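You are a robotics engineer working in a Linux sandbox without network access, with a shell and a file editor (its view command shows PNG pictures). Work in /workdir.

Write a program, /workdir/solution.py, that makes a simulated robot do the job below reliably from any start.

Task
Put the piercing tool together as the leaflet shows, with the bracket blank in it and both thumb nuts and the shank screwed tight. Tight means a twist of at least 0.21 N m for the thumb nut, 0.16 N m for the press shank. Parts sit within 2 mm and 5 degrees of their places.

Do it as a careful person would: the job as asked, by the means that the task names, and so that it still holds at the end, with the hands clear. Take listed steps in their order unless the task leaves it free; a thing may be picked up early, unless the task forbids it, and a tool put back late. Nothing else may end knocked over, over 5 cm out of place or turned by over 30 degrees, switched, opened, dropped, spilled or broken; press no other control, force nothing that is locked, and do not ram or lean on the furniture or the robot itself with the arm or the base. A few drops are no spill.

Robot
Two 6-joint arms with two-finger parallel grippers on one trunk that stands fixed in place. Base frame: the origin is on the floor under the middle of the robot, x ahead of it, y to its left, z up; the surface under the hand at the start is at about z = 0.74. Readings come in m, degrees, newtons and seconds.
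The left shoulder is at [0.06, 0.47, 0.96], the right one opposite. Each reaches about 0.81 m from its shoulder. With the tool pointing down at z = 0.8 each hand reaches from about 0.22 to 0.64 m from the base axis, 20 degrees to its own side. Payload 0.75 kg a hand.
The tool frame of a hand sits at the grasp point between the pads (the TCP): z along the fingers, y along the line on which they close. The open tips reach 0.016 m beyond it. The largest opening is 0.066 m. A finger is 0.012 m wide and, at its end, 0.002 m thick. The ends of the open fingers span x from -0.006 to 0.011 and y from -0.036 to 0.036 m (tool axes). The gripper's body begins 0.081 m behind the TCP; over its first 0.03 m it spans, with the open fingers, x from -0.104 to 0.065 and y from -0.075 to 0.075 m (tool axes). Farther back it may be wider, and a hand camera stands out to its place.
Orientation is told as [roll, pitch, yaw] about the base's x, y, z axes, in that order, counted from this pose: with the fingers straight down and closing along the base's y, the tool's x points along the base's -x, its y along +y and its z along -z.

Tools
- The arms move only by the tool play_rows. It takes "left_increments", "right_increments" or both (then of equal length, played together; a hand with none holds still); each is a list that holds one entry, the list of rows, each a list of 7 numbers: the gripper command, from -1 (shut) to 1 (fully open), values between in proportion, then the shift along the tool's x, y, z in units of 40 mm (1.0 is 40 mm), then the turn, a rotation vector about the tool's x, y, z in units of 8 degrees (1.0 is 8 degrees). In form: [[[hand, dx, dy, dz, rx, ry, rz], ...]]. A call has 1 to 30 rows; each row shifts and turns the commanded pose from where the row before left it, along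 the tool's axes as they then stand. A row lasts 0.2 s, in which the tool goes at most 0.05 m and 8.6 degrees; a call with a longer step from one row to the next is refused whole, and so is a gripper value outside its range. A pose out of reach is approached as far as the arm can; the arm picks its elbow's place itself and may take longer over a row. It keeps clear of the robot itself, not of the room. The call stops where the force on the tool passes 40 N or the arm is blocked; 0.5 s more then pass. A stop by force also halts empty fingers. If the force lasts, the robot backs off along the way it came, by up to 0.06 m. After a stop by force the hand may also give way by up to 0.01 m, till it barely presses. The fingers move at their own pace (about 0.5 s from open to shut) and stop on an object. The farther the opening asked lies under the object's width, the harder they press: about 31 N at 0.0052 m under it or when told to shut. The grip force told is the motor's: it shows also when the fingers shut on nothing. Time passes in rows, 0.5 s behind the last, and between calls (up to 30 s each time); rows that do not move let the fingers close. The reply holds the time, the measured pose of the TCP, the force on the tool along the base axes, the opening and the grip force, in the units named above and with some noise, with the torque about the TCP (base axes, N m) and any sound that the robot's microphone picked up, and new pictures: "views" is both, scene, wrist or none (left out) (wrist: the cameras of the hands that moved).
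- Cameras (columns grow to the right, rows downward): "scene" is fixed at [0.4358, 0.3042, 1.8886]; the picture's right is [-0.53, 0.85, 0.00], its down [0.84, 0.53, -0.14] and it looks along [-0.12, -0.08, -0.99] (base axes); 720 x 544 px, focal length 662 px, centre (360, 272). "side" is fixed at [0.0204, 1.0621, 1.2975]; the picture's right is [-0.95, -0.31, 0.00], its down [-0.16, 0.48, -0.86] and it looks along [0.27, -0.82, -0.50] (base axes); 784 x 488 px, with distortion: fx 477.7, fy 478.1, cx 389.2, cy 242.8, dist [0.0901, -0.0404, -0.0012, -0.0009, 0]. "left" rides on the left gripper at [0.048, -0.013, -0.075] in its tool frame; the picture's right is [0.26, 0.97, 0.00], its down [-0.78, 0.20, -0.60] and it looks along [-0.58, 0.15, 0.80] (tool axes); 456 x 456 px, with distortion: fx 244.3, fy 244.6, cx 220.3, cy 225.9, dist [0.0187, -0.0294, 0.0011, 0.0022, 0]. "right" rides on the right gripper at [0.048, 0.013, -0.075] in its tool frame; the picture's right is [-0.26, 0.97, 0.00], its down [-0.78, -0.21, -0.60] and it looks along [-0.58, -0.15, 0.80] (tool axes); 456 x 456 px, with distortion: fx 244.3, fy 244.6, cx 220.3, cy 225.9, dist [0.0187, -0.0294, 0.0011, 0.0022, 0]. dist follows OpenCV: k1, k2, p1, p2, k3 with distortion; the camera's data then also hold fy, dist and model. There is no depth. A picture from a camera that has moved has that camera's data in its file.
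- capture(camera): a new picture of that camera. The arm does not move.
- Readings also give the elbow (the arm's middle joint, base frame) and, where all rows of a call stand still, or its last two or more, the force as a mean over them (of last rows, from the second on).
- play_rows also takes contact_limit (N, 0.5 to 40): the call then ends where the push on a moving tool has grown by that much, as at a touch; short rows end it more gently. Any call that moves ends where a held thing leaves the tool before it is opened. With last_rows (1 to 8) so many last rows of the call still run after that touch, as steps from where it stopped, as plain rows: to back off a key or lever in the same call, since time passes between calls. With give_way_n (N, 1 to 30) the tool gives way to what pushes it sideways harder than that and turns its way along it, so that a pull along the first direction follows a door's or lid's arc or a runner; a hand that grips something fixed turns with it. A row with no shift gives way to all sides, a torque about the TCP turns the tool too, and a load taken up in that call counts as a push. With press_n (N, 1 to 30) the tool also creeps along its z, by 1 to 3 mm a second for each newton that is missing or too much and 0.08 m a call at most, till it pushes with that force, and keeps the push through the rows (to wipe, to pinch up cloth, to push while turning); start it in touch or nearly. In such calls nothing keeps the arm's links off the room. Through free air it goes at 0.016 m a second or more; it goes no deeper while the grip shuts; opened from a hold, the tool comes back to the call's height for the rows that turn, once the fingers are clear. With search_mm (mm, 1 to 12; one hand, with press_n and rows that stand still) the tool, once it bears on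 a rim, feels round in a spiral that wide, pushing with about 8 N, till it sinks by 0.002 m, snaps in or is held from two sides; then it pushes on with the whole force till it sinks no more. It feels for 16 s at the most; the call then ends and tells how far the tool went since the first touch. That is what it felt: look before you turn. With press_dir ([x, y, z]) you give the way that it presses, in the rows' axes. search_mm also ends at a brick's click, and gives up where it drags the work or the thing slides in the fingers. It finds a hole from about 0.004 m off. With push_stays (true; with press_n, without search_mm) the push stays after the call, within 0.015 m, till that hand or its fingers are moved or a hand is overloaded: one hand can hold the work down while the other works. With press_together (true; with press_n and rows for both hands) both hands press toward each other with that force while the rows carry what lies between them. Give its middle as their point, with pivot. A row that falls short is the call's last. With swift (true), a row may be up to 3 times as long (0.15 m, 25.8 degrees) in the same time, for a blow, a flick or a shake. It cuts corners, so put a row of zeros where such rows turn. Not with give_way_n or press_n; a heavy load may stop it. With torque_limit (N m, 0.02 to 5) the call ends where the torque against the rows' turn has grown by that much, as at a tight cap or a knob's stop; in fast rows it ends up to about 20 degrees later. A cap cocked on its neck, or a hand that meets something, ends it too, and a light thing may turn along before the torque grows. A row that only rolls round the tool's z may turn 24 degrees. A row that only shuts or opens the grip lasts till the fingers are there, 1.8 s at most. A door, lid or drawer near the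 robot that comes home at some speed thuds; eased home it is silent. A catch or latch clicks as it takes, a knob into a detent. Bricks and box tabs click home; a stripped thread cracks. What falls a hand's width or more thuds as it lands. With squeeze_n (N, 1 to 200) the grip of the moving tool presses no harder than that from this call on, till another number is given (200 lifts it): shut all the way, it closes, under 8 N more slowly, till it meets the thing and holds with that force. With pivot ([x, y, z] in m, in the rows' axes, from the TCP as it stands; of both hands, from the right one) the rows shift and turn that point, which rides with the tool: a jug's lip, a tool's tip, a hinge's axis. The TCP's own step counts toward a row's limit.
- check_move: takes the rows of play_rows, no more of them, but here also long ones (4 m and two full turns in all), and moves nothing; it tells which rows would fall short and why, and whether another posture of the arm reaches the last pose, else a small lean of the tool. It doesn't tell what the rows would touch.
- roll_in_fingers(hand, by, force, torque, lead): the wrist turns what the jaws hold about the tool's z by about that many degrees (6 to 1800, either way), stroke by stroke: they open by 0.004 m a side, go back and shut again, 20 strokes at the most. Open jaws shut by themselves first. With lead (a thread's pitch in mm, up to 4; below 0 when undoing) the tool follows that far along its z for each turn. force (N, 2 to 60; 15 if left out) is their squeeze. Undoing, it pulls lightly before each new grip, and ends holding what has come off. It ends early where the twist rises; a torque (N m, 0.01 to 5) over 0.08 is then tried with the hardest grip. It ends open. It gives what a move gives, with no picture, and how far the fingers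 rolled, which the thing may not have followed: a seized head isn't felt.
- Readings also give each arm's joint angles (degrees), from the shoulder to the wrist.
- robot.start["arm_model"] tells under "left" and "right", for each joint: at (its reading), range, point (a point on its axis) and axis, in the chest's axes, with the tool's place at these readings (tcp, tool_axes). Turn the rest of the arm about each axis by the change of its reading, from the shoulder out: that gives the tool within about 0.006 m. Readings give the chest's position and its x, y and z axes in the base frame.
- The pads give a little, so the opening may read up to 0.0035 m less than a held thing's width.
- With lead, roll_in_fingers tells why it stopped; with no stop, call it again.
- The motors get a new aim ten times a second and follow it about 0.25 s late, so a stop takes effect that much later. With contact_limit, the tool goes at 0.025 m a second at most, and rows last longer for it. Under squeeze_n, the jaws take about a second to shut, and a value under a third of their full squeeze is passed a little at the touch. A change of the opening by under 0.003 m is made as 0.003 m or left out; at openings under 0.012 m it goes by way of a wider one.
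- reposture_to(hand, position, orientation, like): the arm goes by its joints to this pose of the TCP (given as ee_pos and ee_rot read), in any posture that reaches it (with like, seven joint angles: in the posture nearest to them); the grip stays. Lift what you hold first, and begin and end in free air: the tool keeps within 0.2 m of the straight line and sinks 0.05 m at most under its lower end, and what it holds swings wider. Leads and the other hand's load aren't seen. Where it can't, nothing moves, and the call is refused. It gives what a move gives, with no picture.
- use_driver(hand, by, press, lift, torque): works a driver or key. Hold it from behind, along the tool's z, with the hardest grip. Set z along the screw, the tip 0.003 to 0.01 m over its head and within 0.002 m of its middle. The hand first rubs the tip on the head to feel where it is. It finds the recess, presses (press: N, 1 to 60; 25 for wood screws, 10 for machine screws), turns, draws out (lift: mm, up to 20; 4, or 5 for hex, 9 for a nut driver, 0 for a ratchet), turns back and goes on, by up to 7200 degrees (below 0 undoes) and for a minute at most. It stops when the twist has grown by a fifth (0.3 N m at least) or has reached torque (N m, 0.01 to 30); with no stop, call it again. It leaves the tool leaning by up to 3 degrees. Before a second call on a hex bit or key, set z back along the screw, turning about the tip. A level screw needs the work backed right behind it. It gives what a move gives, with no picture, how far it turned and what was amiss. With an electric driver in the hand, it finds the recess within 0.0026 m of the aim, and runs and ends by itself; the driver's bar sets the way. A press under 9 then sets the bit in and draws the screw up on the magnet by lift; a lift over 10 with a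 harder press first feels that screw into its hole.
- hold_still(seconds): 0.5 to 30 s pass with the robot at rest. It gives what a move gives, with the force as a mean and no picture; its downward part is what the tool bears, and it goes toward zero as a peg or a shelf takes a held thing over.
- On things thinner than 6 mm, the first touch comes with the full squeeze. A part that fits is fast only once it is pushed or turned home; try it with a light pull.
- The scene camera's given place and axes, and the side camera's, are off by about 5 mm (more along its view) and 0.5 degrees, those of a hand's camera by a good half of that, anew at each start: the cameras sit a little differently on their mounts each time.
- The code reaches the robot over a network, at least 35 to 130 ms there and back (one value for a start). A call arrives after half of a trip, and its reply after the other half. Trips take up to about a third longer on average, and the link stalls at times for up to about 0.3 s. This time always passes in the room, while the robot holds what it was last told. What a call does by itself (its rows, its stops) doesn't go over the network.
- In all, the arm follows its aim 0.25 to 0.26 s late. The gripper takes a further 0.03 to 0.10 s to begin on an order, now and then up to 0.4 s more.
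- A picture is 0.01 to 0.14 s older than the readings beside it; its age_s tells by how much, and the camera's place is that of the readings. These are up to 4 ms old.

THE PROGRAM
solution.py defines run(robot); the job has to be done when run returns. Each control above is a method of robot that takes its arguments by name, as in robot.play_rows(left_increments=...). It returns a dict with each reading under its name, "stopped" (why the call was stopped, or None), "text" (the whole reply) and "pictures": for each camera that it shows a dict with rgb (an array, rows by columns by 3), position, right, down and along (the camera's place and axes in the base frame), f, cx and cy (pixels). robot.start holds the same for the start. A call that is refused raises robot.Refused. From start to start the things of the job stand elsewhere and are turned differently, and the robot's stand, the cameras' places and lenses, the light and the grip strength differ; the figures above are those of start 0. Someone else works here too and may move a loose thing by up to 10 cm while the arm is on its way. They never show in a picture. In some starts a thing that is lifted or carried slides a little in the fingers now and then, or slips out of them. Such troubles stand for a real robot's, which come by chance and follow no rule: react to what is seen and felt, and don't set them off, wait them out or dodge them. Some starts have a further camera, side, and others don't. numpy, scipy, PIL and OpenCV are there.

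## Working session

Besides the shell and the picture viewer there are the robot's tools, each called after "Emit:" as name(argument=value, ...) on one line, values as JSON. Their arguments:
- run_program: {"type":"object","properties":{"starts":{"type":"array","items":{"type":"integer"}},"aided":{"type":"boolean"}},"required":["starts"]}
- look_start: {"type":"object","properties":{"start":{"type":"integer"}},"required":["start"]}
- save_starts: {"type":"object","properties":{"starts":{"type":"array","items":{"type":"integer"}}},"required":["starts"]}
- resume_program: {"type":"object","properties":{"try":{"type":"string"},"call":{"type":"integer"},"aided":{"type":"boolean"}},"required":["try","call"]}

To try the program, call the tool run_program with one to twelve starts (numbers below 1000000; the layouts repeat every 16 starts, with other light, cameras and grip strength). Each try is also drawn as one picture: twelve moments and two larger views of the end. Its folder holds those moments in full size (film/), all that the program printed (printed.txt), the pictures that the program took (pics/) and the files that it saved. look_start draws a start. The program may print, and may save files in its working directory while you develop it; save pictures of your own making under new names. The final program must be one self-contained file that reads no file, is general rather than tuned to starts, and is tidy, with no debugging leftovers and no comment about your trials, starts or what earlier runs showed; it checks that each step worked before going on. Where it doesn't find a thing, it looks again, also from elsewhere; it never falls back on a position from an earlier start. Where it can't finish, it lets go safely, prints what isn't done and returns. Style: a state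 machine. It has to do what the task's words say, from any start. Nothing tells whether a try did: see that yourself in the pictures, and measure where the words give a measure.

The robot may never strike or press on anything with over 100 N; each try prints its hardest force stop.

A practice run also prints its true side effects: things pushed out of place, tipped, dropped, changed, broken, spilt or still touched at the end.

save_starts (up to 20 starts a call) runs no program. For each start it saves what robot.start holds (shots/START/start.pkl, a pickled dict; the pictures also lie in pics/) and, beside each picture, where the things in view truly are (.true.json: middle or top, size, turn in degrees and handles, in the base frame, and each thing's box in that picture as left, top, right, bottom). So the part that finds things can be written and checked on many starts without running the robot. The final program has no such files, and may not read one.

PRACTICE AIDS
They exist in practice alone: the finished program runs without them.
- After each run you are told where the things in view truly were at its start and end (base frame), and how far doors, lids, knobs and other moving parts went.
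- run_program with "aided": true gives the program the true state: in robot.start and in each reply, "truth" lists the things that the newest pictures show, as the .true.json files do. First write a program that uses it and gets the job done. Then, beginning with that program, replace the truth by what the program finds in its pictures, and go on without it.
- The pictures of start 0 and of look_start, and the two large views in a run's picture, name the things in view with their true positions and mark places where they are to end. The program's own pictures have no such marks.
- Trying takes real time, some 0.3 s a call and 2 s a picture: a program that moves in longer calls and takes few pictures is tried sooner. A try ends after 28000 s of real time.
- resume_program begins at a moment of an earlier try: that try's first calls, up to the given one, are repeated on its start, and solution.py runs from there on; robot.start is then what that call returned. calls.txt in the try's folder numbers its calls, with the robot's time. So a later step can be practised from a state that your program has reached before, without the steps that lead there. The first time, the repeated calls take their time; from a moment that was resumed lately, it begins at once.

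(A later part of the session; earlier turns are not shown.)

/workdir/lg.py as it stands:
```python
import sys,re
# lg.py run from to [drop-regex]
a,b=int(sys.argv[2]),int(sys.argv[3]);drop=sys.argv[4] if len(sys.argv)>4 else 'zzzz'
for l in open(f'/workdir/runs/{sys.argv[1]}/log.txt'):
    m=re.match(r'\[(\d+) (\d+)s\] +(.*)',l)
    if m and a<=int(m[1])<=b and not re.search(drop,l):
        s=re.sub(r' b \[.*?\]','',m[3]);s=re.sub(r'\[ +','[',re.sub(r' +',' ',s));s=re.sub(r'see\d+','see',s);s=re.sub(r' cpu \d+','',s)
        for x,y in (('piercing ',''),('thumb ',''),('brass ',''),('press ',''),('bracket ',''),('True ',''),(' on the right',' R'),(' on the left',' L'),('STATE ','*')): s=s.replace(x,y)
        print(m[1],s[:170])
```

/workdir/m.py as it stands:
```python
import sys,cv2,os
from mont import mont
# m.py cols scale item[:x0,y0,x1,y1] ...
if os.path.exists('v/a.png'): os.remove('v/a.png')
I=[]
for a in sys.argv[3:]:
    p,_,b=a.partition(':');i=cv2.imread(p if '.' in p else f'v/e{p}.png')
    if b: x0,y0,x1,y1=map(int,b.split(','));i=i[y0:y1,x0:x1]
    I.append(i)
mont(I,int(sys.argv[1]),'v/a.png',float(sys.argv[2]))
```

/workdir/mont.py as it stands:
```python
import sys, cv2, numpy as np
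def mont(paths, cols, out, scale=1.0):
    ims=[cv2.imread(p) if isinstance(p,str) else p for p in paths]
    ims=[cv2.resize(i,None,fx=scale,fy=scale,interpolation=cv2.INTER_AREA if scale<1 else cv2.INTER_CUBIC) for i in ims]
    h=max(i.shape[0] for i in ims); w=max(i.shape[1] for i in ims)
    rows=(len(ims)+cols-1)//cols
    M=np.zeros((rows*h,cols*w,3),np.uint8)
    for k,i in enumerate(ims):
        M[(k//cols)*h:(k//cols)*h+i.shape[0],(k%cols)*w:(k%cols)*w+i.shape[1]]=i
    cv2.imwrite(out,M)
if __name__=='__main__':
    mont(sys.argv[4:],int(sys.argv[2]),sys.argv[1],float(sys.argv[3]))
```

```bash
cd /workdir; cat src/s27_kinds.py src/s60_bench.py src/s55_clear.py
```

```text
class Rest:
    """A way of resting on the table: the thing's pose there, and the turn after which it looks the same."""

    def __init__(self, period, R=None, shift=(0, 0, 0)):
        self.period = period * DEG
        self.pose = pose(R, np.array(shift) * MM)

    def at(self, x, y, yaw):
        return pose(rot_z(yaw), (x, y, TABLE)) @ self.pose

    def place_of(self, T):
        spot = T @ inverse(self.pose)
        return spot[0, 3], spot[1, 3], np.arctan2(spot[1, 0], spot[0, 0])


def lying(height, radius, period=360):
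    return Rest(period, rot_y(90 * DEG), (-height / 2, 0, radius))


PAD_MIDDLE, PAD_HALF_WIDTH, TIPS = 3.25 * MM, 5.15 * MM, 16.5 * MM
SLIGHT_LEANS = [0] + [way * lean for lean in (3, 6, 10, 15, 20, 26, 32, 38, 44) for way in (1, -1)]
ALL_LEANS = SLIGHT_LEANS + [way * lean for lean in (50, 56, 70, 90, 110) for way in (1, -1)]
SIDE_ON_LEANS = [lean for lean in ALL_LEANS if not -40 < lean < 60]  # the hand's camera sees a slender part from the side


class Grip:
    """How a part is held, in its own frame: across y, so deep past the middle, the fingers nowhere below lowest."""

    def __init__(self, width, middle, depth, lowest, x=0.0, on_axis=False, leans=SLIGHT_LEANS):
        self.leans = np.array(leans) * DEG
        self.width, self.depth, self.lowest = width * MM, depth * MM, lowest * MM
        self.to_take, self.to_let_go = (width + 9) * MM, max(width + 5, 23) * MM
        self.middle = np.array([x, 0.0, middle]) * MM
        self.pad = np.array([1.2 * MM if on_axis else PAD_MIDDLE, 0, TIPS - self.depth])

    def tool(self, lean):
        """The tool's pose on the part when it leans so far about the line on which the fingers close."""
        R = rot_y(lean) @ TOOL_DOWN
        T = pose(R, self.middle - R @ self.pad)
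        tips = carry(T, [(PAD_MIDDLE + side * PAD_HALF_WIDTH, 0, TIPS) for side in (1, -1)])
        return raised(T, max(0.0, self.lowest - tips[:, 2].min()))


class Kind:
    """A kind of thing; least_share of its outline has to be seen, and its shape is right to within rough (mm)."""

    def __init__(self, name, shape, colour, rests, grip=None, weight=0.0, least_share=0.5, rough=0.15):
        self.name, self.shape, self.colour, self.rests, self.grip = name, shape, colour, rests, grip
        self.weight, self.least_share = weight, least_share
        self.roughness = spread_of(rough, min(2.0, 0.5 * rough * MM / shape.radius / DEG))
        self.period = rests[0].period
        self.round = self.period == 0


LEAFLET = Kind("leaflet", leaflet_shape(), "steel", [Rest(360)], rough=5)
BASE = Kind("base", base_shape(), "steel", [Rest(180)], rough=0.2)
BLOCK = Kind("wooden block", Shape(2).box(-45, 45, -20, 20, 0, 28).circle(24, 0, 28, 4.25).circle(-24, 0, 28, 4.25),
             "orange", [Rest(180)], least_share=0.4, rough=0.6)
DIE_PLATE = Kind("die plate", die_plate_shape(), "steel", [Rest(180)], Grip(18, 22, 7, 13), weight=7, rough=0.25)
BUSH = Kind("die bush", tube_shape(14, 8, 2.5), "steel", [Rest(0), lying(14, 8, 180)], Grip(16, 10, 3, 7, leans=ALL_LEANS))
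BLANK = Kind("bracket blank", blank_shape(), "steel", [Rest(360)], Grip(11.5, 19.6, 3.6, 16, x=-5), rough=0.2)
SPACER = Kind("brass spacer", tube_shape(20, 11, 6.5), "brass", [Rest(0), lying(20, 11, 180)],
              Grip(22, 15, 4, 10, leans=ALL_LEANS))
SPRING = Kind("die spring", tube_shape(38, 11.5, 6.5), "red", [Rest(0), lying(38, 11.5, 180)],
              Grip(23, 28, 7, 18, leans=ALL_LEANS), least_share=0.45, rough=0.3)
PUNCH_PLATE = Kind("punch plate", plate_shape(19.75, 9.8, [(POST_X, 6.5), (PUNCH_X, 4.45)]), "steel", [Rest(180)],
                   Grip(40, 5.5, 4, 1.5), weight=6.2, rough=0.25)
PUNCH = Kind("piercing punch", punch_shape(), "steel", [Rest(0), Rest(360, rot_y(84 * DEG), (-24, 0, 3))],
             Grip(14, 43, 3, 37, leans=SIDE_ON_LEANS), least_share=0.33, rough=0.3)
TOP_PLATE = Kind("top plate", plate_shape(19.6, 14.9, [(POST_X, 6.2)]).cone(14.9, 3.9, 25.3, 3.9, rims=(False, True)), "steel",
                 [Rest(180)], Grip(40, 8, 6, 2), weight=3.5, rough=0.25)
NUT = Kind("thumb nut", nut_shape(), "brass", [Rest(0)], Grip(29.4, 9.5, 6, 3.5, on_axis=True), least_share=0.45)
SHANK = Kind("press shank", shank_shape(), "steel", [Rest(0), lying(44, 13.2)],
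             Grip(26, 20, 8, 8, on_axis=True, leans=ALL_LEANS), weight=1.6)
KINDS = [LEAFLET, BASE, BLOCK, DIE_PLATE, BUSH, BLANK, SPACER, SPRING, PUNCH_PLATE, PUNCH, TOP_PLATE, NUT, SHANK]
TWINS = {PUNCH_PLATE: TOP_PLATE, TOP_PLATE: PUNCH_PLATE}


class Step:
    """A part's seat on a host that is there already (mm).

    Its guide takes it entry over the seat; from drop over the seat it is let go, or screwed down to the torque.
    """

    def __init__(self, kind, host, x, z, entry, drop=0.0, torque=None):
        self.kind, self.host, self.torque = kind, host, torque
        self.seat = pose(p=np.array([x, 0, z]) * MM)
        self.entry, self.drop = entry * MM, drop * MM
        self.name = kind.name + ("" if x == 0 else " on the right" if x > 0 else " on the left")


def pair(kind, host, x, z, **options):
    return [Step(kind, host, end * x, z, **options) for end in (1, -1)]


STEPS = [Step(DIE_PLATE, BASE, 0, 18, entry=6.5),
         *pair(BUSH, DIE_PLATE, PUNCH_X, 0, entry=10, drop=4.5),
         Step(BLANK, DIE_PLATE, 0, 14, entry=18, drop=3.5),
         *pair(SPACER, BASE, POST_X, 18, entry=97.2),
         *pair(SPRING, BASE, POST_X, 38, entry=77.2),
         Step(PUNCH_PLATE, BASE, 0, 76, entry=39.2),
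         *pair(PUNCH, PUNCH_PLATE, PUNCH_X, -28, entry=38, drop=2.5),
         Step(TOP_PLATE, BASE, 0, 86, entry=29.2),
         *pair(NUT, BASE, POST_X, 101, entry=14.2, drop=7.7, torque=0.21),
         Step(SHANK, TOP_PLATE, 0, 15, entry=10.3, drop=7, torque=0.16)]


# ------------------------------------------------------------------ what is on the table

WALL = Shape(500).box(0, 100, -1500, 1500, 0, 1500)
WORK_AREA = ((MAP_POINTS[..., 0] > 0.19) & (MAP_POINTS[..., 0] < 0.74) & (MAP_POINTS[..., 1] > -0.44)
             & (MAP_POINTS[..., 1] < 0.72))


class Thing(Frame):
    def __init__(self, room, kind, rest, place, shift, turn):
        super().__init__(room, np.eye(4), np.zeros((6, 6)))
        self.kind = kind
        self.lay(room, rest, place, shift, turn)

    def lay(self, room, rest, place, shift, turn):
        """It rests on the table, within about shift (mm) and turn (degrees) of the place."""
        T = rest.at(*place)
        spread = spread_of(np.array([shift, shift, 0.15]), np.array([0.05, 0.05, turn if rest.period else 0]))
        self.put(room, T, carried_spread(lever(T[:3, 3] - [*place[:2], TABLE]), spread))
        self.rest, self.examined = rest, False

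    @property
    def place(self):
        return self.rest.place_of(self.pose)

    @property
    def middle(self):
        return carry(self.pose, self.kind.shape.middle)

    def doubt(self, other):
        """The standard deviation of its position relative to another frame."""
        return np.sqrt(np.trace(carried_spread(self.seen_from(other)[1][:3], self.belief.spread)))


class View:
    """A picture with the camera that took it; it holds as long as that camera stays where it is."""

    def __init__(self, bench, camera, picture):
        self.bench, self.belief, self.camera, self.picture = bench, bench.belief, camera, picture
        self.hand = camera.parent if isinstance(camera.parent, Hand) else None
        self.fingers = [(finger_shape(self.hand.opening), self.hand.pose, 1.5 * MM)] if self.hand else []

    def _hiding(self, bodies):
        def hidden(points):
            found = np.zeros(len(points), bool)
            for shape, T, margin in bodies:
                change = inverse(T) @ camera
                ahead = np.nonzero(~found)[0]
                found[ahead] = shape.hides(carry(change, points[ahead]), change[:3, 3], margin)
            return found

        camera = self.camera.pose
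        return hidden

    def _in_front_of(self, thing):
        """The bodies that may hide a part of the thing."""
        eye, bodies = self.camera.pose[:3, 3], self.fingers + self.bench.robot_bodies(self.hand)
        ray = thing.middle - eye
        for other in self.bench.things:
            way = other.middle - eye
            apart = length(way - ray * np.clip(way @ ray / (ray @ ray), 0, 1))
            if other is not thing and apart < other.kind.shape.radius + thing.kind.shape.radius:
                bodies.append((other.kind.shape, other.pose, -0.7 * MM))
        return bodies

    def fit(self, thing, jump=0, stand_in_for=None):
        """The thing's outline, sought as far away as it is in doubt or may have jumped (in its parent's axes)."""
        expected, rows = thing.seen_from(self.camera)
        turned = axes_change(self.camera.pose[:3, :3].T @ thing.parent.pose[:3, :3])
        spread = carried_spread(rows, self.belief.spread) + thing.kind.roughness
        wide = spread + carried_spread(turned, jump + np.zeros((6, 6)))
        outline = fit_outline(self.picture, thing.kind.shape, expected, wide, self._hiding(self._in_front_of(stand_in_for or thing)))
        if outline:
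            outline.jumped = self._evidence(outline, wide) - self._evidence(outline, spread) > 4
        return outline

    @staticmethod
    def _evidence(outline, spread):
        mix = np.eye(6) + spread @ outline.information
        return 0.5 * (outline.pull @ np.linalg.solve(mix, spread @ outline.pull) - np.linalg.slogdet(mix)[1])

    def _accept(self, frame, outline, roughness):
        blur = np.linalg.inv(np.eye(6) + outline.information @ roughness)
        self.belief.update(frame.seen_from(self.camera)[1], blur @ outline.information, blur @ outline.pull)

    def observe(self, thing, jump=0):
        """Improves the belief by this sight of the thing: True if it was seen, False if missed, None if out of view."""
        outline = self.fit(thing, jump)
        if outline is None:
            return None
        if outline.share < thing.kind.least_share:
            return False
        if outline.jumped:
            thing.loosen(jump)
        self._accept(thing, outline, thing.kind.roughness)
        return True

    def observe_fingers(self):
        """Learns how the camera sits on the hand."""
        fingers, roughness = Frame(self.hand, np.eye(4), np.zeros((6, 6))), spread_of(0.15, 0.1)
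        expected, rows = fingers.seen_from(self.camera)
        outline = fit_outline(self.picture, self.fingers[0][0], expected,
                              carried_spread(rows, self.belief.spread) + roughness, self._hiding([]))
        if outline and outline.share > 0.5:
            self._accept(fingers, outline, roughness)
        self.belief.remove(fingers)


class Bench:
    """All that the program knows: the hands, the things and the bare parts of the table."""

    def __init__(self, robot):
        self.robot, self.belief = robot, Belief()
        self.room = Room(self.belief)
        self.hands = [Hand(robot, side, self.belief) for side in SIDES]
        self.scene_camera = Frame(self.room, Picture(robot.start["pictures"]["scene"]).told_pose, spread_of(6, 0.5))
        self.things = []
        self.top = np.zeros(MAP_SIZE, bool)
        self.unseen = WORK_AREA.copy()
        self.strange = np.zeros(MAP_SIZE, bool)

    def first(self, kind):
        return next((thing for thing in self.things if thing.kind is kind), None)

    def fitted(self, kind):
        base = self.first(BASE)
        return base if kind is BASE else next(thing for thing in self.things if thing.kind is kind and thing.parent is base)

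    def loose(self):
        return [thing for thing in self.things if thing.parent is self.room and thing.kind not in (BASE, LEAFLET)]

    def forget(self, thing):
        self.things.remove(thing)
        self.belief.remove(thing)

    def robot_bodies(self, but=None):
        return [(TRUNK, np.eye(4), 8 * MM)] + [(arm_shape(hand.side, hand.true_joints), np.eye(4), 8 * MM)
                                               for hand in self.hands if hand is not but]

    def obstacles(self, but=None):
        far_edge = MAP_POINTS[self.top][:, 0].max(initial=0.66)
        bodies = [(TRUNK, np.eye(4), 8 * MM), (WALL, pose(p=(far_edge, 0, 0)), 0.0)]
        for thing in self.things:
            if thing is not but and not isinstance(thing.parent, Hand):
                margin = 10 * MM if thing.kind is LEAFLET else 2 * MM if thing in self.loose() else 0.0
                bodies.append((thing.kind.shape, thing.pose, margin))
        return Obstacles(bodies)

    def note_touch(self, thing, host, gap):
        """The held thing is felt to rest on the host, though it was believed to be gap over it."""
        information = np.array([[1 / (0.5 * MM) ** 2]])
        self.belief.update(thing.seen_from(host)[1][2:3], information, -gap * information[0])

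    def look(self, hand):
        return View(self, hand.camera, hand.capture())

    def look_from_above(self):
        return View(self, self.scene_camera, Picture(self.robot.capture(camera="scene")["pictures"]["scene"]))

    def survey(self, view):
        """Forgets the loose things that are seen to be gone and notes what else the view shows on the table."""
        loose = self.loose()
        screens = self.robot_bodies(view.hand) + [(shape, T, 12 * MM) for shape, T, _ in view.fingers]
        screens += [(thing.kind.shape, thing.pose, 14 * MM if thing.kind is LEAFLET else 4 * MM)
                    for thing in self.things if thing not in loose]
        table = TableView(view.picture, view.camera.pose, screens)
        free = table.known.copy()
        for thing in loose:
            shape, reach = thing.kind.shape, 4 * MM + 2 * thing.doubt(view.camera)
            if table.shows(shape, thing.pose) and table.bare(shape, thing.pose, reach):
                self.forget(thing)
            else:
                free &= ~table.silhouette(shape, thing.pose, reach)
        once = [kind for kind in (BASE, LEAFLET) if self.first(kind)]
        for find in table.search([kind for kind in KINDS if kind not in once], free):
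            self._note(find, table)
            free &= ~table.silhouette(find.kind.shape, find.pose, 8 * MM)
        self.top |= table.top
        self.unseen &= ~table.in_sight
        self.strange = np.where(table.known, free & (table.matter > 0.5), self.strange)

    def _note(self, find, table):
        kind, (x, y, yaw) = find.kind, find.place
        if kind in TWINS:
            kind = TOP_PLATE if table.lightness(kind.shape, find.pose) > 0.18 else PUNCH_PLATE
        if kind is BASE:
            yaw = wrapped(yaw + 90 * DEG, np.pi) - 90 * DEG
        shift = 12 if kind in (BASE, LEAFLET) else 3.5
        turn = np.clip(2.5 * MM / kind.shape.radius / DEG, 2, 7)
        self.things.append(Thing(self.room, kind, kind.rests[find.kind.rests.index(find.rest)], (x, y, yaw), shift, turn))

    def examine(self, view, thing):
        """Tells a loose thing from its twin and its two ends apart; returns whether it was seen where expected."""
        x, y, yaw = thing.place
        guesses = [(thing.kind, thing.rest, yaw)]
        if thing.rest.period > np.pi:
            guesses.append((thing.kind, thing.rest, yaw + np.pi))
        if thing.kind in TWINS:
            guesses.append((TWINS[thing.kind], TWINS[thing.kind].rests[0], yaw))
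        if len(guesses) > 1 and not thing.examined:
            merits = []
            for kind, rest, turned in guesses:
                rival = Thing(self.room, kind, rest, (x, y, turned), 4, 5)
                outline = view.fit(rival, stand_in_for=thing)
                merits.append(outline.merit if outline else -1)
                self.belief.remove(rival)
            if np.argmax(merits) > 0:
                thing.kind, rest, yaw = guesses[np.argmax(merits)]
                thing.lay(self.room, rest, (x, y, yaw), 4, 5)
        thing.examined = bool(view.observe(thing, spread_of(np.array([4, 4, 0]), np.array([0, 0, 4 * (thing.rest.period > 0)]))))
        return thing.examined


# ------------------------------------------------------------------ keeping clear of things

FAR_ENOUGH = 30 * MM


def lattice(first, second, *counts):
    """Points all through the solid between two rectangles."""
    u, v, w = (grid.reshape(-1, 1) for grid in np.meshgrid(*[np.linspace(0, 1, n) for n in counts]))
    a, b, c, d = first[:, None] * (1 - w) + second[:, None] * w
    return ((a * (1 - u) + b * u) * (1 - v) + (d * (1 - u) + c * u) * v) * MM


def hand_points(side, opening):
    """Points all over a hand in the tool's frame, and the margin that each has to keep."""
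    y, camera = opening / MM / 2, -13 if side == "left" else 13
    fingers, body = [], []
    for s in (1, -1):
        knuckle = rectangle(-20, 18, s * (y + 4.9), s * (y + 25.3), -35)
        fingers.append(lattice(rectangle(-1.9, 8.4, s * y, s * (y + 2.5), 16.5), knuckle, 3, 2, 10))
        body.append(lattice(rectangle(-26, 28, s * (y + 9), s * (y + 28), -48),
                            rectangle(-28, 15, s * (y + 9), s * (y + 32), -75), 4, 2, 3))
    for (x0, x1, y0, y1, z0, z1), counts in (((-28, 30, -75, 75, -81, -81), (5, 11, 1)),
                                             ((38, 65, camera - 10, camera + 10, -68, -90), (3, 3, 2)),
                                             ((-108, -60, -22, 22, -96, -134), (4, 4, 2)),
                                             ((-38, 30, -35, 35, -110, -230), (2, 3, 5))):
        body.append(lattice(rectangle(x0, x1, y0, y1, z0), rectangle(x0, x1, y0, y1, z1), *counts))
    fingers, body = np.vstack(fingers), np.vstack(body)
    return np.vstack([fingers, body]), np.concatenate([np.zeros(len(fingers)), np.full(len(body), 3 * MM)])


def part_points(shape):
    return np.vstack([shape.corners, shape.points[::4]])


def carry_all(poses, points):
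    return (points @ poses[:, :3, :3].transpose(0, 2, 1) + poses[:, None, :3, 3]).astype(np.float32)


class Obstacles:
    """Solids, each continued straight down to the table: what is clear of them can be reached from above."""

    def __init__(self, bodies):
        self.groups = []
        for shape, T, margin in bodies:
            solids = []
            for corners, _ in shape.solids:
                tops = carry(T, corners)
                planes = ConvexHull(np.vstack([tops, tops * [1, 1, 0]])).equations
                solids.append((np.unique(planes.round(6), axis=0) - [0, 0, 0, margin]).astype(np.float32))
            corners = carry(T, shape.corners)
            self.groups.append(((corners.min(0) - margin) * [1, 1, 0], corners.max(0) + margin, solids))

    def gaps(self, points, far=FAR_ENOUGH):
        """The distance of each point from the nearest solid, told up to far."""
        flat = points.reshape(-1, 3)
        gaps, least, most = np.full(len(flat), far, np.float32), flat.min(0) - far, flat.max(0) + far
        x, y, z = np.ascontiguousarray(flat.T)
        for low, high, solids in self.groups:
            if (low < most).all() and (high > least).all():
                near = np.nonzero((z < high[2] + far) & (x > low[0] - far) & (x < high[0] + far)
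                                  & (y > low[1] - far) & (y < high[1] + far))[0]
                close = flat[near].T
                gaps[near] = np.min([gaps[near]] + [(planes[:, :3] @ close + planes[:, 3:]).max(0) for planes in solids], 0)
        return gaps.reshape(points.shape[:-1])

    def crowding(self, side, opening, tools):
        """What it costs to have the hand at each of the poses: infinity where it would touch something."""
        points, margins = hand_points(side, opening)
        points = carry_all(tools, points)
        gaps = self.gaps(points, 12 * MM) - margins
        closeness = np.clip(1 - gaps / (8 * MM), 0, 1) ** 2
        over_table = (points[..., 2] - TABLE - 2.5 * margins).min(1)
        return np.where((gaps.min(1) < 0.8 * MM) | (over_table < 0.3 * MM), np.inf, 2 * closeness.max(1) + 0.1 * closeness.sum(1))
```

```bash
cd /workdir; for s in 0 1 3 4 5 6 7 8; do echo == $s; grep -E "DONE|PRINT" runs/023_start$s/log.txt | sed -E 's/ +/ /g; s/on the //; s/strokes 0//; s/tilt.*//' | cut -c1-80 | awk '{printf "%s | ", $0} END {print ""}' | sed -E 's/DONE //g; s/tries /t/g; s/misses /m/g; s/\[[- 0-9.]+\] \|/|/g; s/ [0-9]+s\]/]/g' | cut -c1-1300; done
```

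```text
== 0
[65] die plate t1 m0  [ 1.2 -0.6 0. ]  | [99] die bush right t1 m0  [-0.5 -0.1 -0. ]  | [129] die bush left t1 m0  [-0.3 -0.4 0. ]  | [161] bracket blank t1 m0  [-1.1 -0. 0. ]  | [208] brass spacer right t1 m0  [0.1 0.4 0. ]  | [294] PRINT Not done: brass spacer left, die spring on the right, die sprin | 
== 1
[73] die plate t1 m0  [ 0.4 -0.5 0. ]  | [107] die bush right t1 m0  [1.2 0.6 0. ]  | [130] PRINT Trouble: the die bush has turned in the fingers | [228] die bush left t4 m4  [-0.5 -0.1 -0. ]  | [259] bracket blank t1 m0  [-0.7 -0.1 0. ]  | [302] brass spacer right t1 m0  [ 1.4 -0.2 0. ]  | [348] brass spacer left t1 m0  [0.3 0.2 0. ]  | [393] die spring right t1 m0  [-0.1 -0.3 0. ]  | [440] die spring left t1 m0  [ 0.2 -1.3 0. ]  | [487] punch plate t1 m0  [ 0.8 -0.5 0. ]  | [542] piercing punch right t2 m0  [ 0.3 -0.5 0. ]  | [604] piercing punch left t2 m0  [-0.2 0.1 0. ]  | [673] top plate t2 m0  [ 0.1 -0.2 0. ]  | [874] thumb nut right t1 m0 strokes 9 [ 1. 0.5 -0. ]  | [1089] thumb nut left t1 m1 strokes 9 [ 0.5 -0.2 0. ]  | [1341] press shank t3 m0 strokes 9 [0.8 1. 0. ]  | [1342] PRINT The piercing tool is together, with the nuts and the shank ti | 
== 3
[67] die plate t1 m0  [ 1. -0.5 0. ]  | [222] PRINT Trouble: the die bush right does not go in | [346] die bush right t3 m7  [0.4 0.2 0. ]  | [383] die bush left t1 m0  [ 0.1 -0.2 0. ]  | [427] bracket blank t2 m0  [-0.6 0.7 0. ]  | [474] brass spacer right t1 m0  [0.5 0. 0. ]  | [490] PRINT Trouble: stopped in row 6 (left hand): the held thing left the  | [541] brass spacer left t3 m0  [-0.6 -0.7 0. ]  | [587] die spring right t1 m0  [0.8 0.3 0. ]  | [636] die spring left t1 m0  [0.9 0.4 0. ]  | [677] punch plate t1 m0  [ 0.5 -0.4 0. ]  | [700] PRINT Trouble: the right arm fell short | [761] piercing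 punch right t3 m0  [-0.1 -0.2 0. ]  | [835] PRINT Not done: piercing punch left, top plate, thumb nut on the rig | 
== 4
[64] die plate t1 m0  [ 0.9 -0.1 0. ]  | [93] die bush right t1 m0  [0.4 0.1 0. ]  | [126] die bush left t1 m0  [-0.1 -0.6 0. ]  | [175] bracket blank t4 m0  [-1. -0.5 0. ]  | [219] brass spacer right t1 m0  [0.5 0. 0. ]  | [269] brass spacer left t3 m0  [ 1.1 -0.1 0. ]  | [310] die spring right t1 m0  [ 1. -0.2 0. ]  | [376] die spring left t1 m1  [1.1 0.4 0. ]  | [416] punch plate t1 m0  [ 0.6 -0.1 0. ]  | [489] piercing punch right t2 m0  [ 0.2 -0.3 0. ]  | [548] piercing punch left t2 m0  [-0.2 0.2 0. ]  | [614] top plate t2 m0  [0.4 0.4 0. ]  | [826] thumb nut right t1 m0 strokes 9 [-0.2 0.1 0. ]  | [1060] thumb nut left t2 m0 strokes 9 [-0.2 -0.2 0. ]  | [1281] press shank t2 m0 strokes 9 [-0.2 -0.2 0. ]  | [1282] PRINT The piercing tool is together, with the nuts and the shank ti | 
== 5
[67] die plate t1 m0  [ 1.2 -0.4 0. ]  | [225] PRINT Trouble: the die bush right does not go in | [409] PRINT Trouble: the die bush right does not go in | [587] PRINT Trouble: the die bush right does not go in | [636] die bush right t7 m0  [0.4 0.4 0. ]  | [796] PRINT Trouble: the die bush left does not go in | [971] PRINT Trouble: the die bush left does not go in | [1031] die bush left t5 m0  [-0.6 -0.3 0. ]  | [1061] bracket blank t1 m0  [-0.9 -0.5 -0. ]  | [1111] brass spacer right t1 m0  [ 1. -0.4 0. ]  | [1172] PRINT Not done: brass spacer left, die spring on the right, die spr | 
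== 6
[61] die plate t1 m0  [ 1.2 -0.5 0. ]  | [79] PRINT Trouble: the left arm fell short | [373] PRINT Trouble: the die bush right does not go in | [536] PRINT Trouble: the die bush right does not go in | [699] PRINT Trouble: the die bush right does not go in | [853] PRINT Trouble: the die bush right does not go in | [1004] PRINT Trouble: the die bush right does not go in | [1016] PRINT Not done: die bush right, die bush on the left, bracket blank | 
== 7
[67] die plate t1 m0  [ 1.2 -0.5 0. ]  | [218] PRINT Trouble: the die bush right does not go in | [274] die bush right t3 m0  [0.2 0.5 0. ]  | [318] die bush left t1 m1  [-0.6 -0.7 0. ]  | [359] bracket blank t1 m0  [-0.3 -0.4 0. ]  | [410] brass spacer right t1 m0  [ 0.4 -0.9 -0. ]  | [453] brass spacer left t1 m0  [1.6 0.8 0. ]  | [500] die spring right t1 m0  [ 0.1 -1.3 -0. ]  | [557] die spring left t1 m0  [1.1 0.3 0. ]  | [602] punch plate t1 m0  [ 0.5 -0.4 -0. ]  | [659] piercing punch right t2 m0  [ 0. -0.3 0. ]  | [708] PRINT Not done: piercing punch left, top plate, thumb nut on the rig | 
== 8
[90] die plate t1 m1  [ 1.1 -0.6 0. ]  | [174] die bush right t1 m3  [0. 0.7 0. ]  | [207] PRINT Trouble: stopped in row 1 (left hand): the force tool passed it | [311] die bush left t3 m6  [-0.2 -0. 0. ]  | [348] bracket blank t1 m0  [-0.3 0.3 -0. ]  | [401] brass spacer right t1 m0  [ 0.1 -1.9 0. ]  | [476] brass spacer left t3 m0  [-0.3 -1.2 0. ]  | [531] die spring right t1 m0  [ 0.3 -1. 0. ]  | [577] die spring left t1 m0  [-1.5 -1.3 0. ]  | [617] punch plate t1 m0  [ 0.7 -0.4 -0. ]  | [686] piercing punch right t2 m0  [-0.2 -0.1 0. ]  | [792] PRINT Not done: piercing punch left, top plate, thumb nut on the rig | 
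```

```bash
cd /workdir; python lg.py 023_start5 67 125 | cut -c1-130
```

```text
67 see base 0.78 n2657 d1.9 [-0.5 0.8 -1.4 -0.1 0.3 0.1]
67 see die plate 0.68 n1924 d1.3 JUMP [1.3 -0.5 1.2 0.1 -1.3 0. ]
67 DONE die plate tries 1 misses 0 strokes 0 [1.2 -0.4 0. ] tilt 0.0
67 *choose die bush R
68 move l 725.8 off [-0.1 -1.1 -1.7 0.2 -0. -0.2] F [0.5 3.4 0.9] 
69 survey69 0.2s + - 
69 plan die bush(458,315) 0.1s left lean 10 cost 4.4 stop None
69 plan die bush(308,199) 0.1s left lean 10 cost 4.4 stop None
69 *pick die bush R
70 grip l 66.0 -> 66.0 0.0 
71 move l 615.0 off [1.5 -2.8 0.4 -0. -0.2 -0.2] F [0.2 0.8 1.2] 
72 see base 0.76 n978 d2.1 [-1.7 1.1 0.1 -0.1 -0.1 -0.4]
72 see die bush 0.88 n173 d1.1 [-0.2 -0.2 -0.5 0. -0.1 -0. ]
72 see punch plate 0.96 n757 d2.2 [-0.9 2.6 0.3 -0. -0.3 0.4]
72 see die spring 0.87 n28 d0.3 [1.1 -0. -0. -0. -0. -0. ]
72 see die spring 0.79 n304 d3.0 [0.6 1.5 -1.1 0.3 -0.4 0. ]
72 see spacer 0.92 n212 d1.7 [1.2 0.5 -0.4 0.1 -0. -0.1]
73 grip l 25.0 -> 25.3 0.2 
74 move l 25.4 off [-0.1 0.4 -0.1 0.3 0.2 0.3] F [1.1 -0.7 1.3] 
75 move l 9.1 off [-0.3 0.6 -0.2 0.1 0.1 0.1] F [-2.8 1.1 1.4] 
76 move l 9.1 off [0.5 0.7 0.9 0.3 -0.2 0. ] F [-1.7 0.9 0.9] 
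77 move l 2.5 off [1.1 0.7 1. 0.1 -0.3 0.1] F [-1.3 1.2 1.3] 
78 see die bush 0.90 n246 d2.1 [0.3 0.7 -1.3 -0.2 0.1 -0. ]
79 move l 2.2 off [0.1 0.2 0.2 0.1 -0. 0. ] F [-1.1 -0.1 1.1] 
80 grip l 0.0 -> 14.5 27.5 
80 *lift die bush R
81 move l 16.0 off [0.8 -0.8 -0.3 -0.3 -0.1 -0.3] F [-0.2 0.4 -2.6] 
82 see die bush 0.90 n154 d1.1 [-0.6 0.4 0.9 -0.1 0.3 0. ]
82 truth tilt 1 mine 0.3 err [0.4 0.4 -0.9]
82 *bring die bush R
83 move l 203.5 off [0.1 0.5 0.9 0.2 -0. -0.1] F [1.2 -0.5 0.7] 
83 *line_up die bush R
84 see base 0.81 n1437 d1.1 [0.5 0.3 -0.6 -0.1 -0.1 0.1]
84 see die plate 0.74 n859 d5.1 [-0.9 0.1 1.3 0.4 0.3 0. ]
84 see die bush 0.85 n156 d1.2 [-0.2 0.3 1. -0.2 1.1 -0. ]
84 truth tilt 0 mine 0.4 err [0.1 0.1 -2.5]
85 move l 4.3 off [-0.3 0.1 0.8 -0.1 0.2 -0.3] F [-2.8 2.4 1.6] 
85 *insert die bush R
86 move l 3.0 off [0.4 -0.7 2.1 -0.2 -0.2 -0.3] F [-1.4 0. 3.6] 
87 move l 5.1 off [0.6 -1.8 2.3 -0.4 -0.3 -0.2] F [-2. -0.8 3. ] 
88 move l 5.4 off [1.1 -2.3 4. -0.5 -0.3 -0.1] F [-1.7 1.1 5.5] 
89 move l 6.0 off [1.3 -2.2 5.5 -0.6 -0.4 -0. ] F [-2.6 1.2 8.4] 
90 see die bush 0.64 n122 d0.5 [0.1 0. 0.7 0.2 1.9 0. ]
90 truth tilt 1 mine 0.7 err [0.8 0.8 -2.8]
90 *back_off die bush R
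90 touch die bush -0.5
91 move l 6.0 off [-1.1 0.5 -2.8 0.2 0.3 -0.1] F [0.4 -0.8 -1.9] 
91 *line_up die bush R
92 see base 0.80 n1596 d1.5 [0.3 0. -0.5 -0.1 0. 0.1]
92 see die plate 0.67 n850 d4.1 [-0.1 0.2 1.3 0.1 0.2 0. ]
92 see die bush 0.74 n149 d1.3 [-0.6 0.3 1.4 -0.1 0.2 -0. ]
92 truth tilt 0 mine 0.4 err [0.2 0.2 -3.3]
93 move l 2.0 off [0. -0.5 -0.6 -0.2 -0.2 -0. ] F [-1.1 -0.4 -0.6] 
94 move l 0.8 off [0. -0.3 -0.3 -0.1 -0.1 0. ] F [-0.2 0. -0.9] 
94 *insert die bush R
95 move l 3.0 off [1.1 -0.7 2.8 -0.2 -0.4 -0. ] F [-3.5 1.9 2.5] 
96 move l 6.0 off [0.7 -1.3 4.4 -0.2 -0.4 -0.1] F [-2.8 1.5 2.3] 
97 move l 6.3 off [-0.1 -1.2 3.8 -0.1 -0.1 -0. ] F [-2.4 0.6 2.6] 
98 move l 5.4 off [-0.1 -1.1 5.2 -0.3 -0.1 -0. ] F [-3.2 2.2 4.9] 
99 move l 6.8 off [0.1 -1.2 6.6 -0.4 -0.1 0. ] F [-3.7 2.3 8. ] 
100 see die bush 0.81 n122 d0.3 [0.1 0.1 0.2 -0. 0.7 -0. ]
100 truth tilt 1 mine 0.2 err [0.4 0.8 -2.9]
100 *back_off die bush R
100 touch die bush -0.9
101 move l 6.3 off [0.9 -0.1 1.9 -0.3 -0.3 -0.2] F [3.4 -2.9 -1.6] 
101 *line_up die bush R
102 see base 0.81 n1703 d1.5 [0.1 0.1 -0. 0. -0.2 -0. ]
102 see die plate 0.73 n800 d4.0 [-0. 0.3 1.2 0.1 0.2 -0. ]
102 see die bush 0.75 n158 d0.8 [0.6 0.2 -0.5 -0.4 1.4 -0.1]
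102 truth tilt 1 mine 0.9 err [0.4 0.6 -2.4]
103 move l 4.2 off [2.5 0.9 2.4 -0.3 -0.4 -0.1] F [0.8 -1.3 1.8] 
104 move l 3.6 off [1.1 0.3 0.6 -0.2 -0.2 -0.2] F [-0.5 0.7 1.5] 
105 move l 1.3 off [0.2 -0.4 -0.2 0.1 -0.2 -0.1] F [-3.8 2.6 1.6] 
105 *insert die bush R
106 move l 3.0 off [-0. -0.8 0.5 -0.1 -0.1 -0.1] F [-0.3 -1.5 1. ] 
107 move l 3.5 off [-0.2 -0.9 2.1 -0.1 -0.1 0.2] F [-3.2 1.5 3.6] 
108 move l 3.9 off [0.1 -0.8 3.8 -0.2 0.1 0.3] F [-5. 3. 5.2] 
109 move l 5.3 off [0.4 -1. 5.2 -0.3 -0.1 0.3] F [-3.5 2.2 7.3] 
110 move l 6.8 off [0.5 -1.1 6.7 -0.4 -0.2 0.3] F [-4.2 3.8 8.3] 
111 see die bush 0.80 n120 d0.6 [-0.8 0.1 0.8 0. -1.2 0. ]
111 truth tilt 2 mine 0.1 err [0.8 1.2 -2.8]
111 *back_off die bush R
111 touch die bush -0.8
112 move l 6.3 off [-0.2 -0.2 -0.6 0. 0. -0.1] F [3.2 -2.9 -2.3] 
112 *line_up die bush R
113 see base 0.82 n1677 d0.6 [0. -0. -0.2 -0. -0.1 0. ]
113 see die plate 0.74 n833 d3.1 [-0.2 0.3 0.7 -0.2 0.2 0. ]
113 see die bush 0.74 n154 d0.2 [-0.2 -0. 0.4 -0. 0.3 -0. ]
113 truth tilt 2 mine 0.1 err [0.5 1. -2.7]
114 move l 2.3 off [0.3 0.7 1.9 0.2 0.2 0.5] F [1.6 -0.9 0.6] 
115 move l 2.1 off [0.1 0.5 0.2 0. 0. 0.2] F [-0.9 0.6 2. ] 
116 move l 0.5 off [-0.3 0.7 -0. 0.3 0.1 0.1] F [0.4 0.5 -0.4] 
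117 move l 0.8 off [-0.3 0.6 -0.1 0.2 0.1 0. ] F [1.3 -1.4 -0.9] 
118 move l 0.7 off [-0.3 0.6 -0.1 0.2 0.1 0. ] F [-1.1 -0.4 1. ] 
118 *insert die bush R
119 move l 3.1 off [-0.7 -0.8 -0.2 -0.1 0.1 0.1] F [-2.8 0.8 1.7] 
120 move l 2.9 off [-0.6 -1.3 1.7 -0.3 0.1 0.1] F [-3.7 2.2 3.6] 
121 move l 4.0 off [0.3 -1.6 3.6 -0.4 0.1 0.1] F [-4.3 3.2 7. ] 
122 move l 5.3 off [0.9 -2.3 5.3 -0.6 -0.3 0. ] F [-3.1 2.7 7.5] 
123 move l 7.2 off [2.2 -3.3 6.4 -0.9 -0.6 0.1] F [-2.5 1.2 8. ] 
124 see die bush 0.70 n117 d0.2 [-0.2 -0. 0.3 -0. -0.2 -0. ]
124 truth tilt 1 mine 0.5 err [0.7 0.9 -2.9]
124 *back_off die bush R
124 touch die bush -1.0
125 move l 6.5 off [-0.8 0.7 -4.2 0.2 0.3 -0.1] F [1.3 -1.1 -2.7] 
125 *line_up die bush R
```

```bash
cd /workdir; R=runs/023_start5/w; python m.py 2 0.75 $R/o67.jpg $R/o84.jpg $R/o92.jpg $R/o124.jpg; cat src/s25_parts.py | sed -n 1,70p
```

```text
# ------------------------------------------------------------------ the things of the job (mm)

POST_X, PUNCH_X = 84.0, 41.2


def base_shape():
    shape = Shape(3).box(-109.4, 109.4, -44.5, 44.5, 1, 18)
    for end in (1, -1):
        x = end * POST_X
        shape.cone(18, 5.9, 97.5, 5.9, x, rims=(False, False)).cone(97.5, 5.9, 100.7, 3.95, x, rims=(False, False))
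        shape.cone(100.7, 3.95, 113.2, 3.95, x, rims=(False, False)).cone(113.2, 3.95, 115.2, 2.95, x, rims=(False, True))
        shape.circle(end * PUNCH_X, 0, 18, 3.8)
        shape.box(end * 109.4, end * 131.7, -11.8, 11.8, 1, 6.1).cone(6.1, 4.3, 8.9, 4.3, end * 122, rims=(False, True))
        shape.prism(rectangle(end * 64.9, end * 70, -14, 14, 18), rectangle(end * 66.6, end * 70, -14, 14, 24.5))
        for side in (1, -1):
            shape.prism(rectangle(end * 34, end * 58, side * 23.0, side * 30.1, 18),
                        rectangle(end * 34, end * 58, side * 24.8, side * 30.1, 24.5))
    return shape


def die_plate_shape():
    shape = Shape(2).box(-63.8, 63.8, -21.7, 21.7, 0, 10).box(-31.2, 31.2, -9, 9, 10, 28.1)
    shape.prism(rectangle(-31.2, 31.2, -9, 9, 28.1), rectangle(-29.3, 29.3, -9, 9, 32))
    for end in (1, -1):
        shape.circle(end * PUNCH_X, 0, 10, 8.65)
        for side in (1, -1):
            shape.prism(rectangle(end * 16.9, end * 27.9, side * 6.4, side * 9, 32),
                        rectangle(end * 16.9, end * 27.9, side * 7.9, side * 9, 37))
    return shape


def blank_shape():
    def sheet(corners, thickness):
        shape.solid(np.vstack([corners, np.array(corners) - thickness]))

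    shape = Shape(1.5)
    strip, tab = rectangle(-32.7, 32.7, -5.76, 5.76, 20), rectangle(3.8, 11.8, 5.76, 10.6, 20)
    sheet(strip, [0, 0, 0.8])
    sheet(tab, [0, 0, 0.8])
    sheet([(x, 10.6, z) for x in (3.8, 11.8) for z in (11, 20)], [0, 0.8, 0])
    shape.loop(strip).line(tab[2], tab[3])
    for x in (3.8, 11.8):
        shape.line((x, 5.76, 20), (x, 10.6, 20)).line((x, 10.6, 20), (x, 10.6, 11))
    for end in (1, -1):
        sheet([(end * 32.9, y, z) for y in (-5.76, 5.76) for z in (0, 20)], [end * 0.8, 0, 0])
        sheet(rectangle(end * 33, end * 44, -7.5, 7.5, 0.8), [0, 0, 0.8])
        sheet(rectangle(end * 42.5, end * 52, -16, 16, 0.8), [0, 0, 0.8])
        for side in (1, -1):
            ear = np.array([(52.7, 8), (52.7, 14.45), (50.7, 16.45), (44, 16.45), (42, 14.45), (42, 9)]) * [end, side]
            for a, b in zip(ear, ear[1:]):
                shape.line((*a, 0.8), (*b, 0.8))
            shape.line((end * 32.7, side * 5.76, 20), (end * 33.1, side * 5.76, 0.8))
            shape.line((end * 35, side * 7.7, 0.8), (end * 40, side * 7.7, 0.8))
            shape.circle(end * 47.45, side * 11.5, 0.8, 1.83)
    return shape


def plate_shape(half_width, height, holes):
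    shape = Shape(3).box(-99.9, 99.9, -half_width, half_width, 0, height)
    for x, radius in holes:
        shape.circle(x, 0, height, radius).circle(-x, 0, height, radius)
    return shape


def tube_shape(height, radius, bore):
    return Shape(1.2).cone(0, radius, height, radius).circle(0, 0, height, bore)


def punch_shape():
    shape = Shape(1, shading=0.6).cone(0, 2.2, 5, 2.2, rims=(True, False)).cone(5, 2.2, 9, 3.9, rims=(False, False))
```

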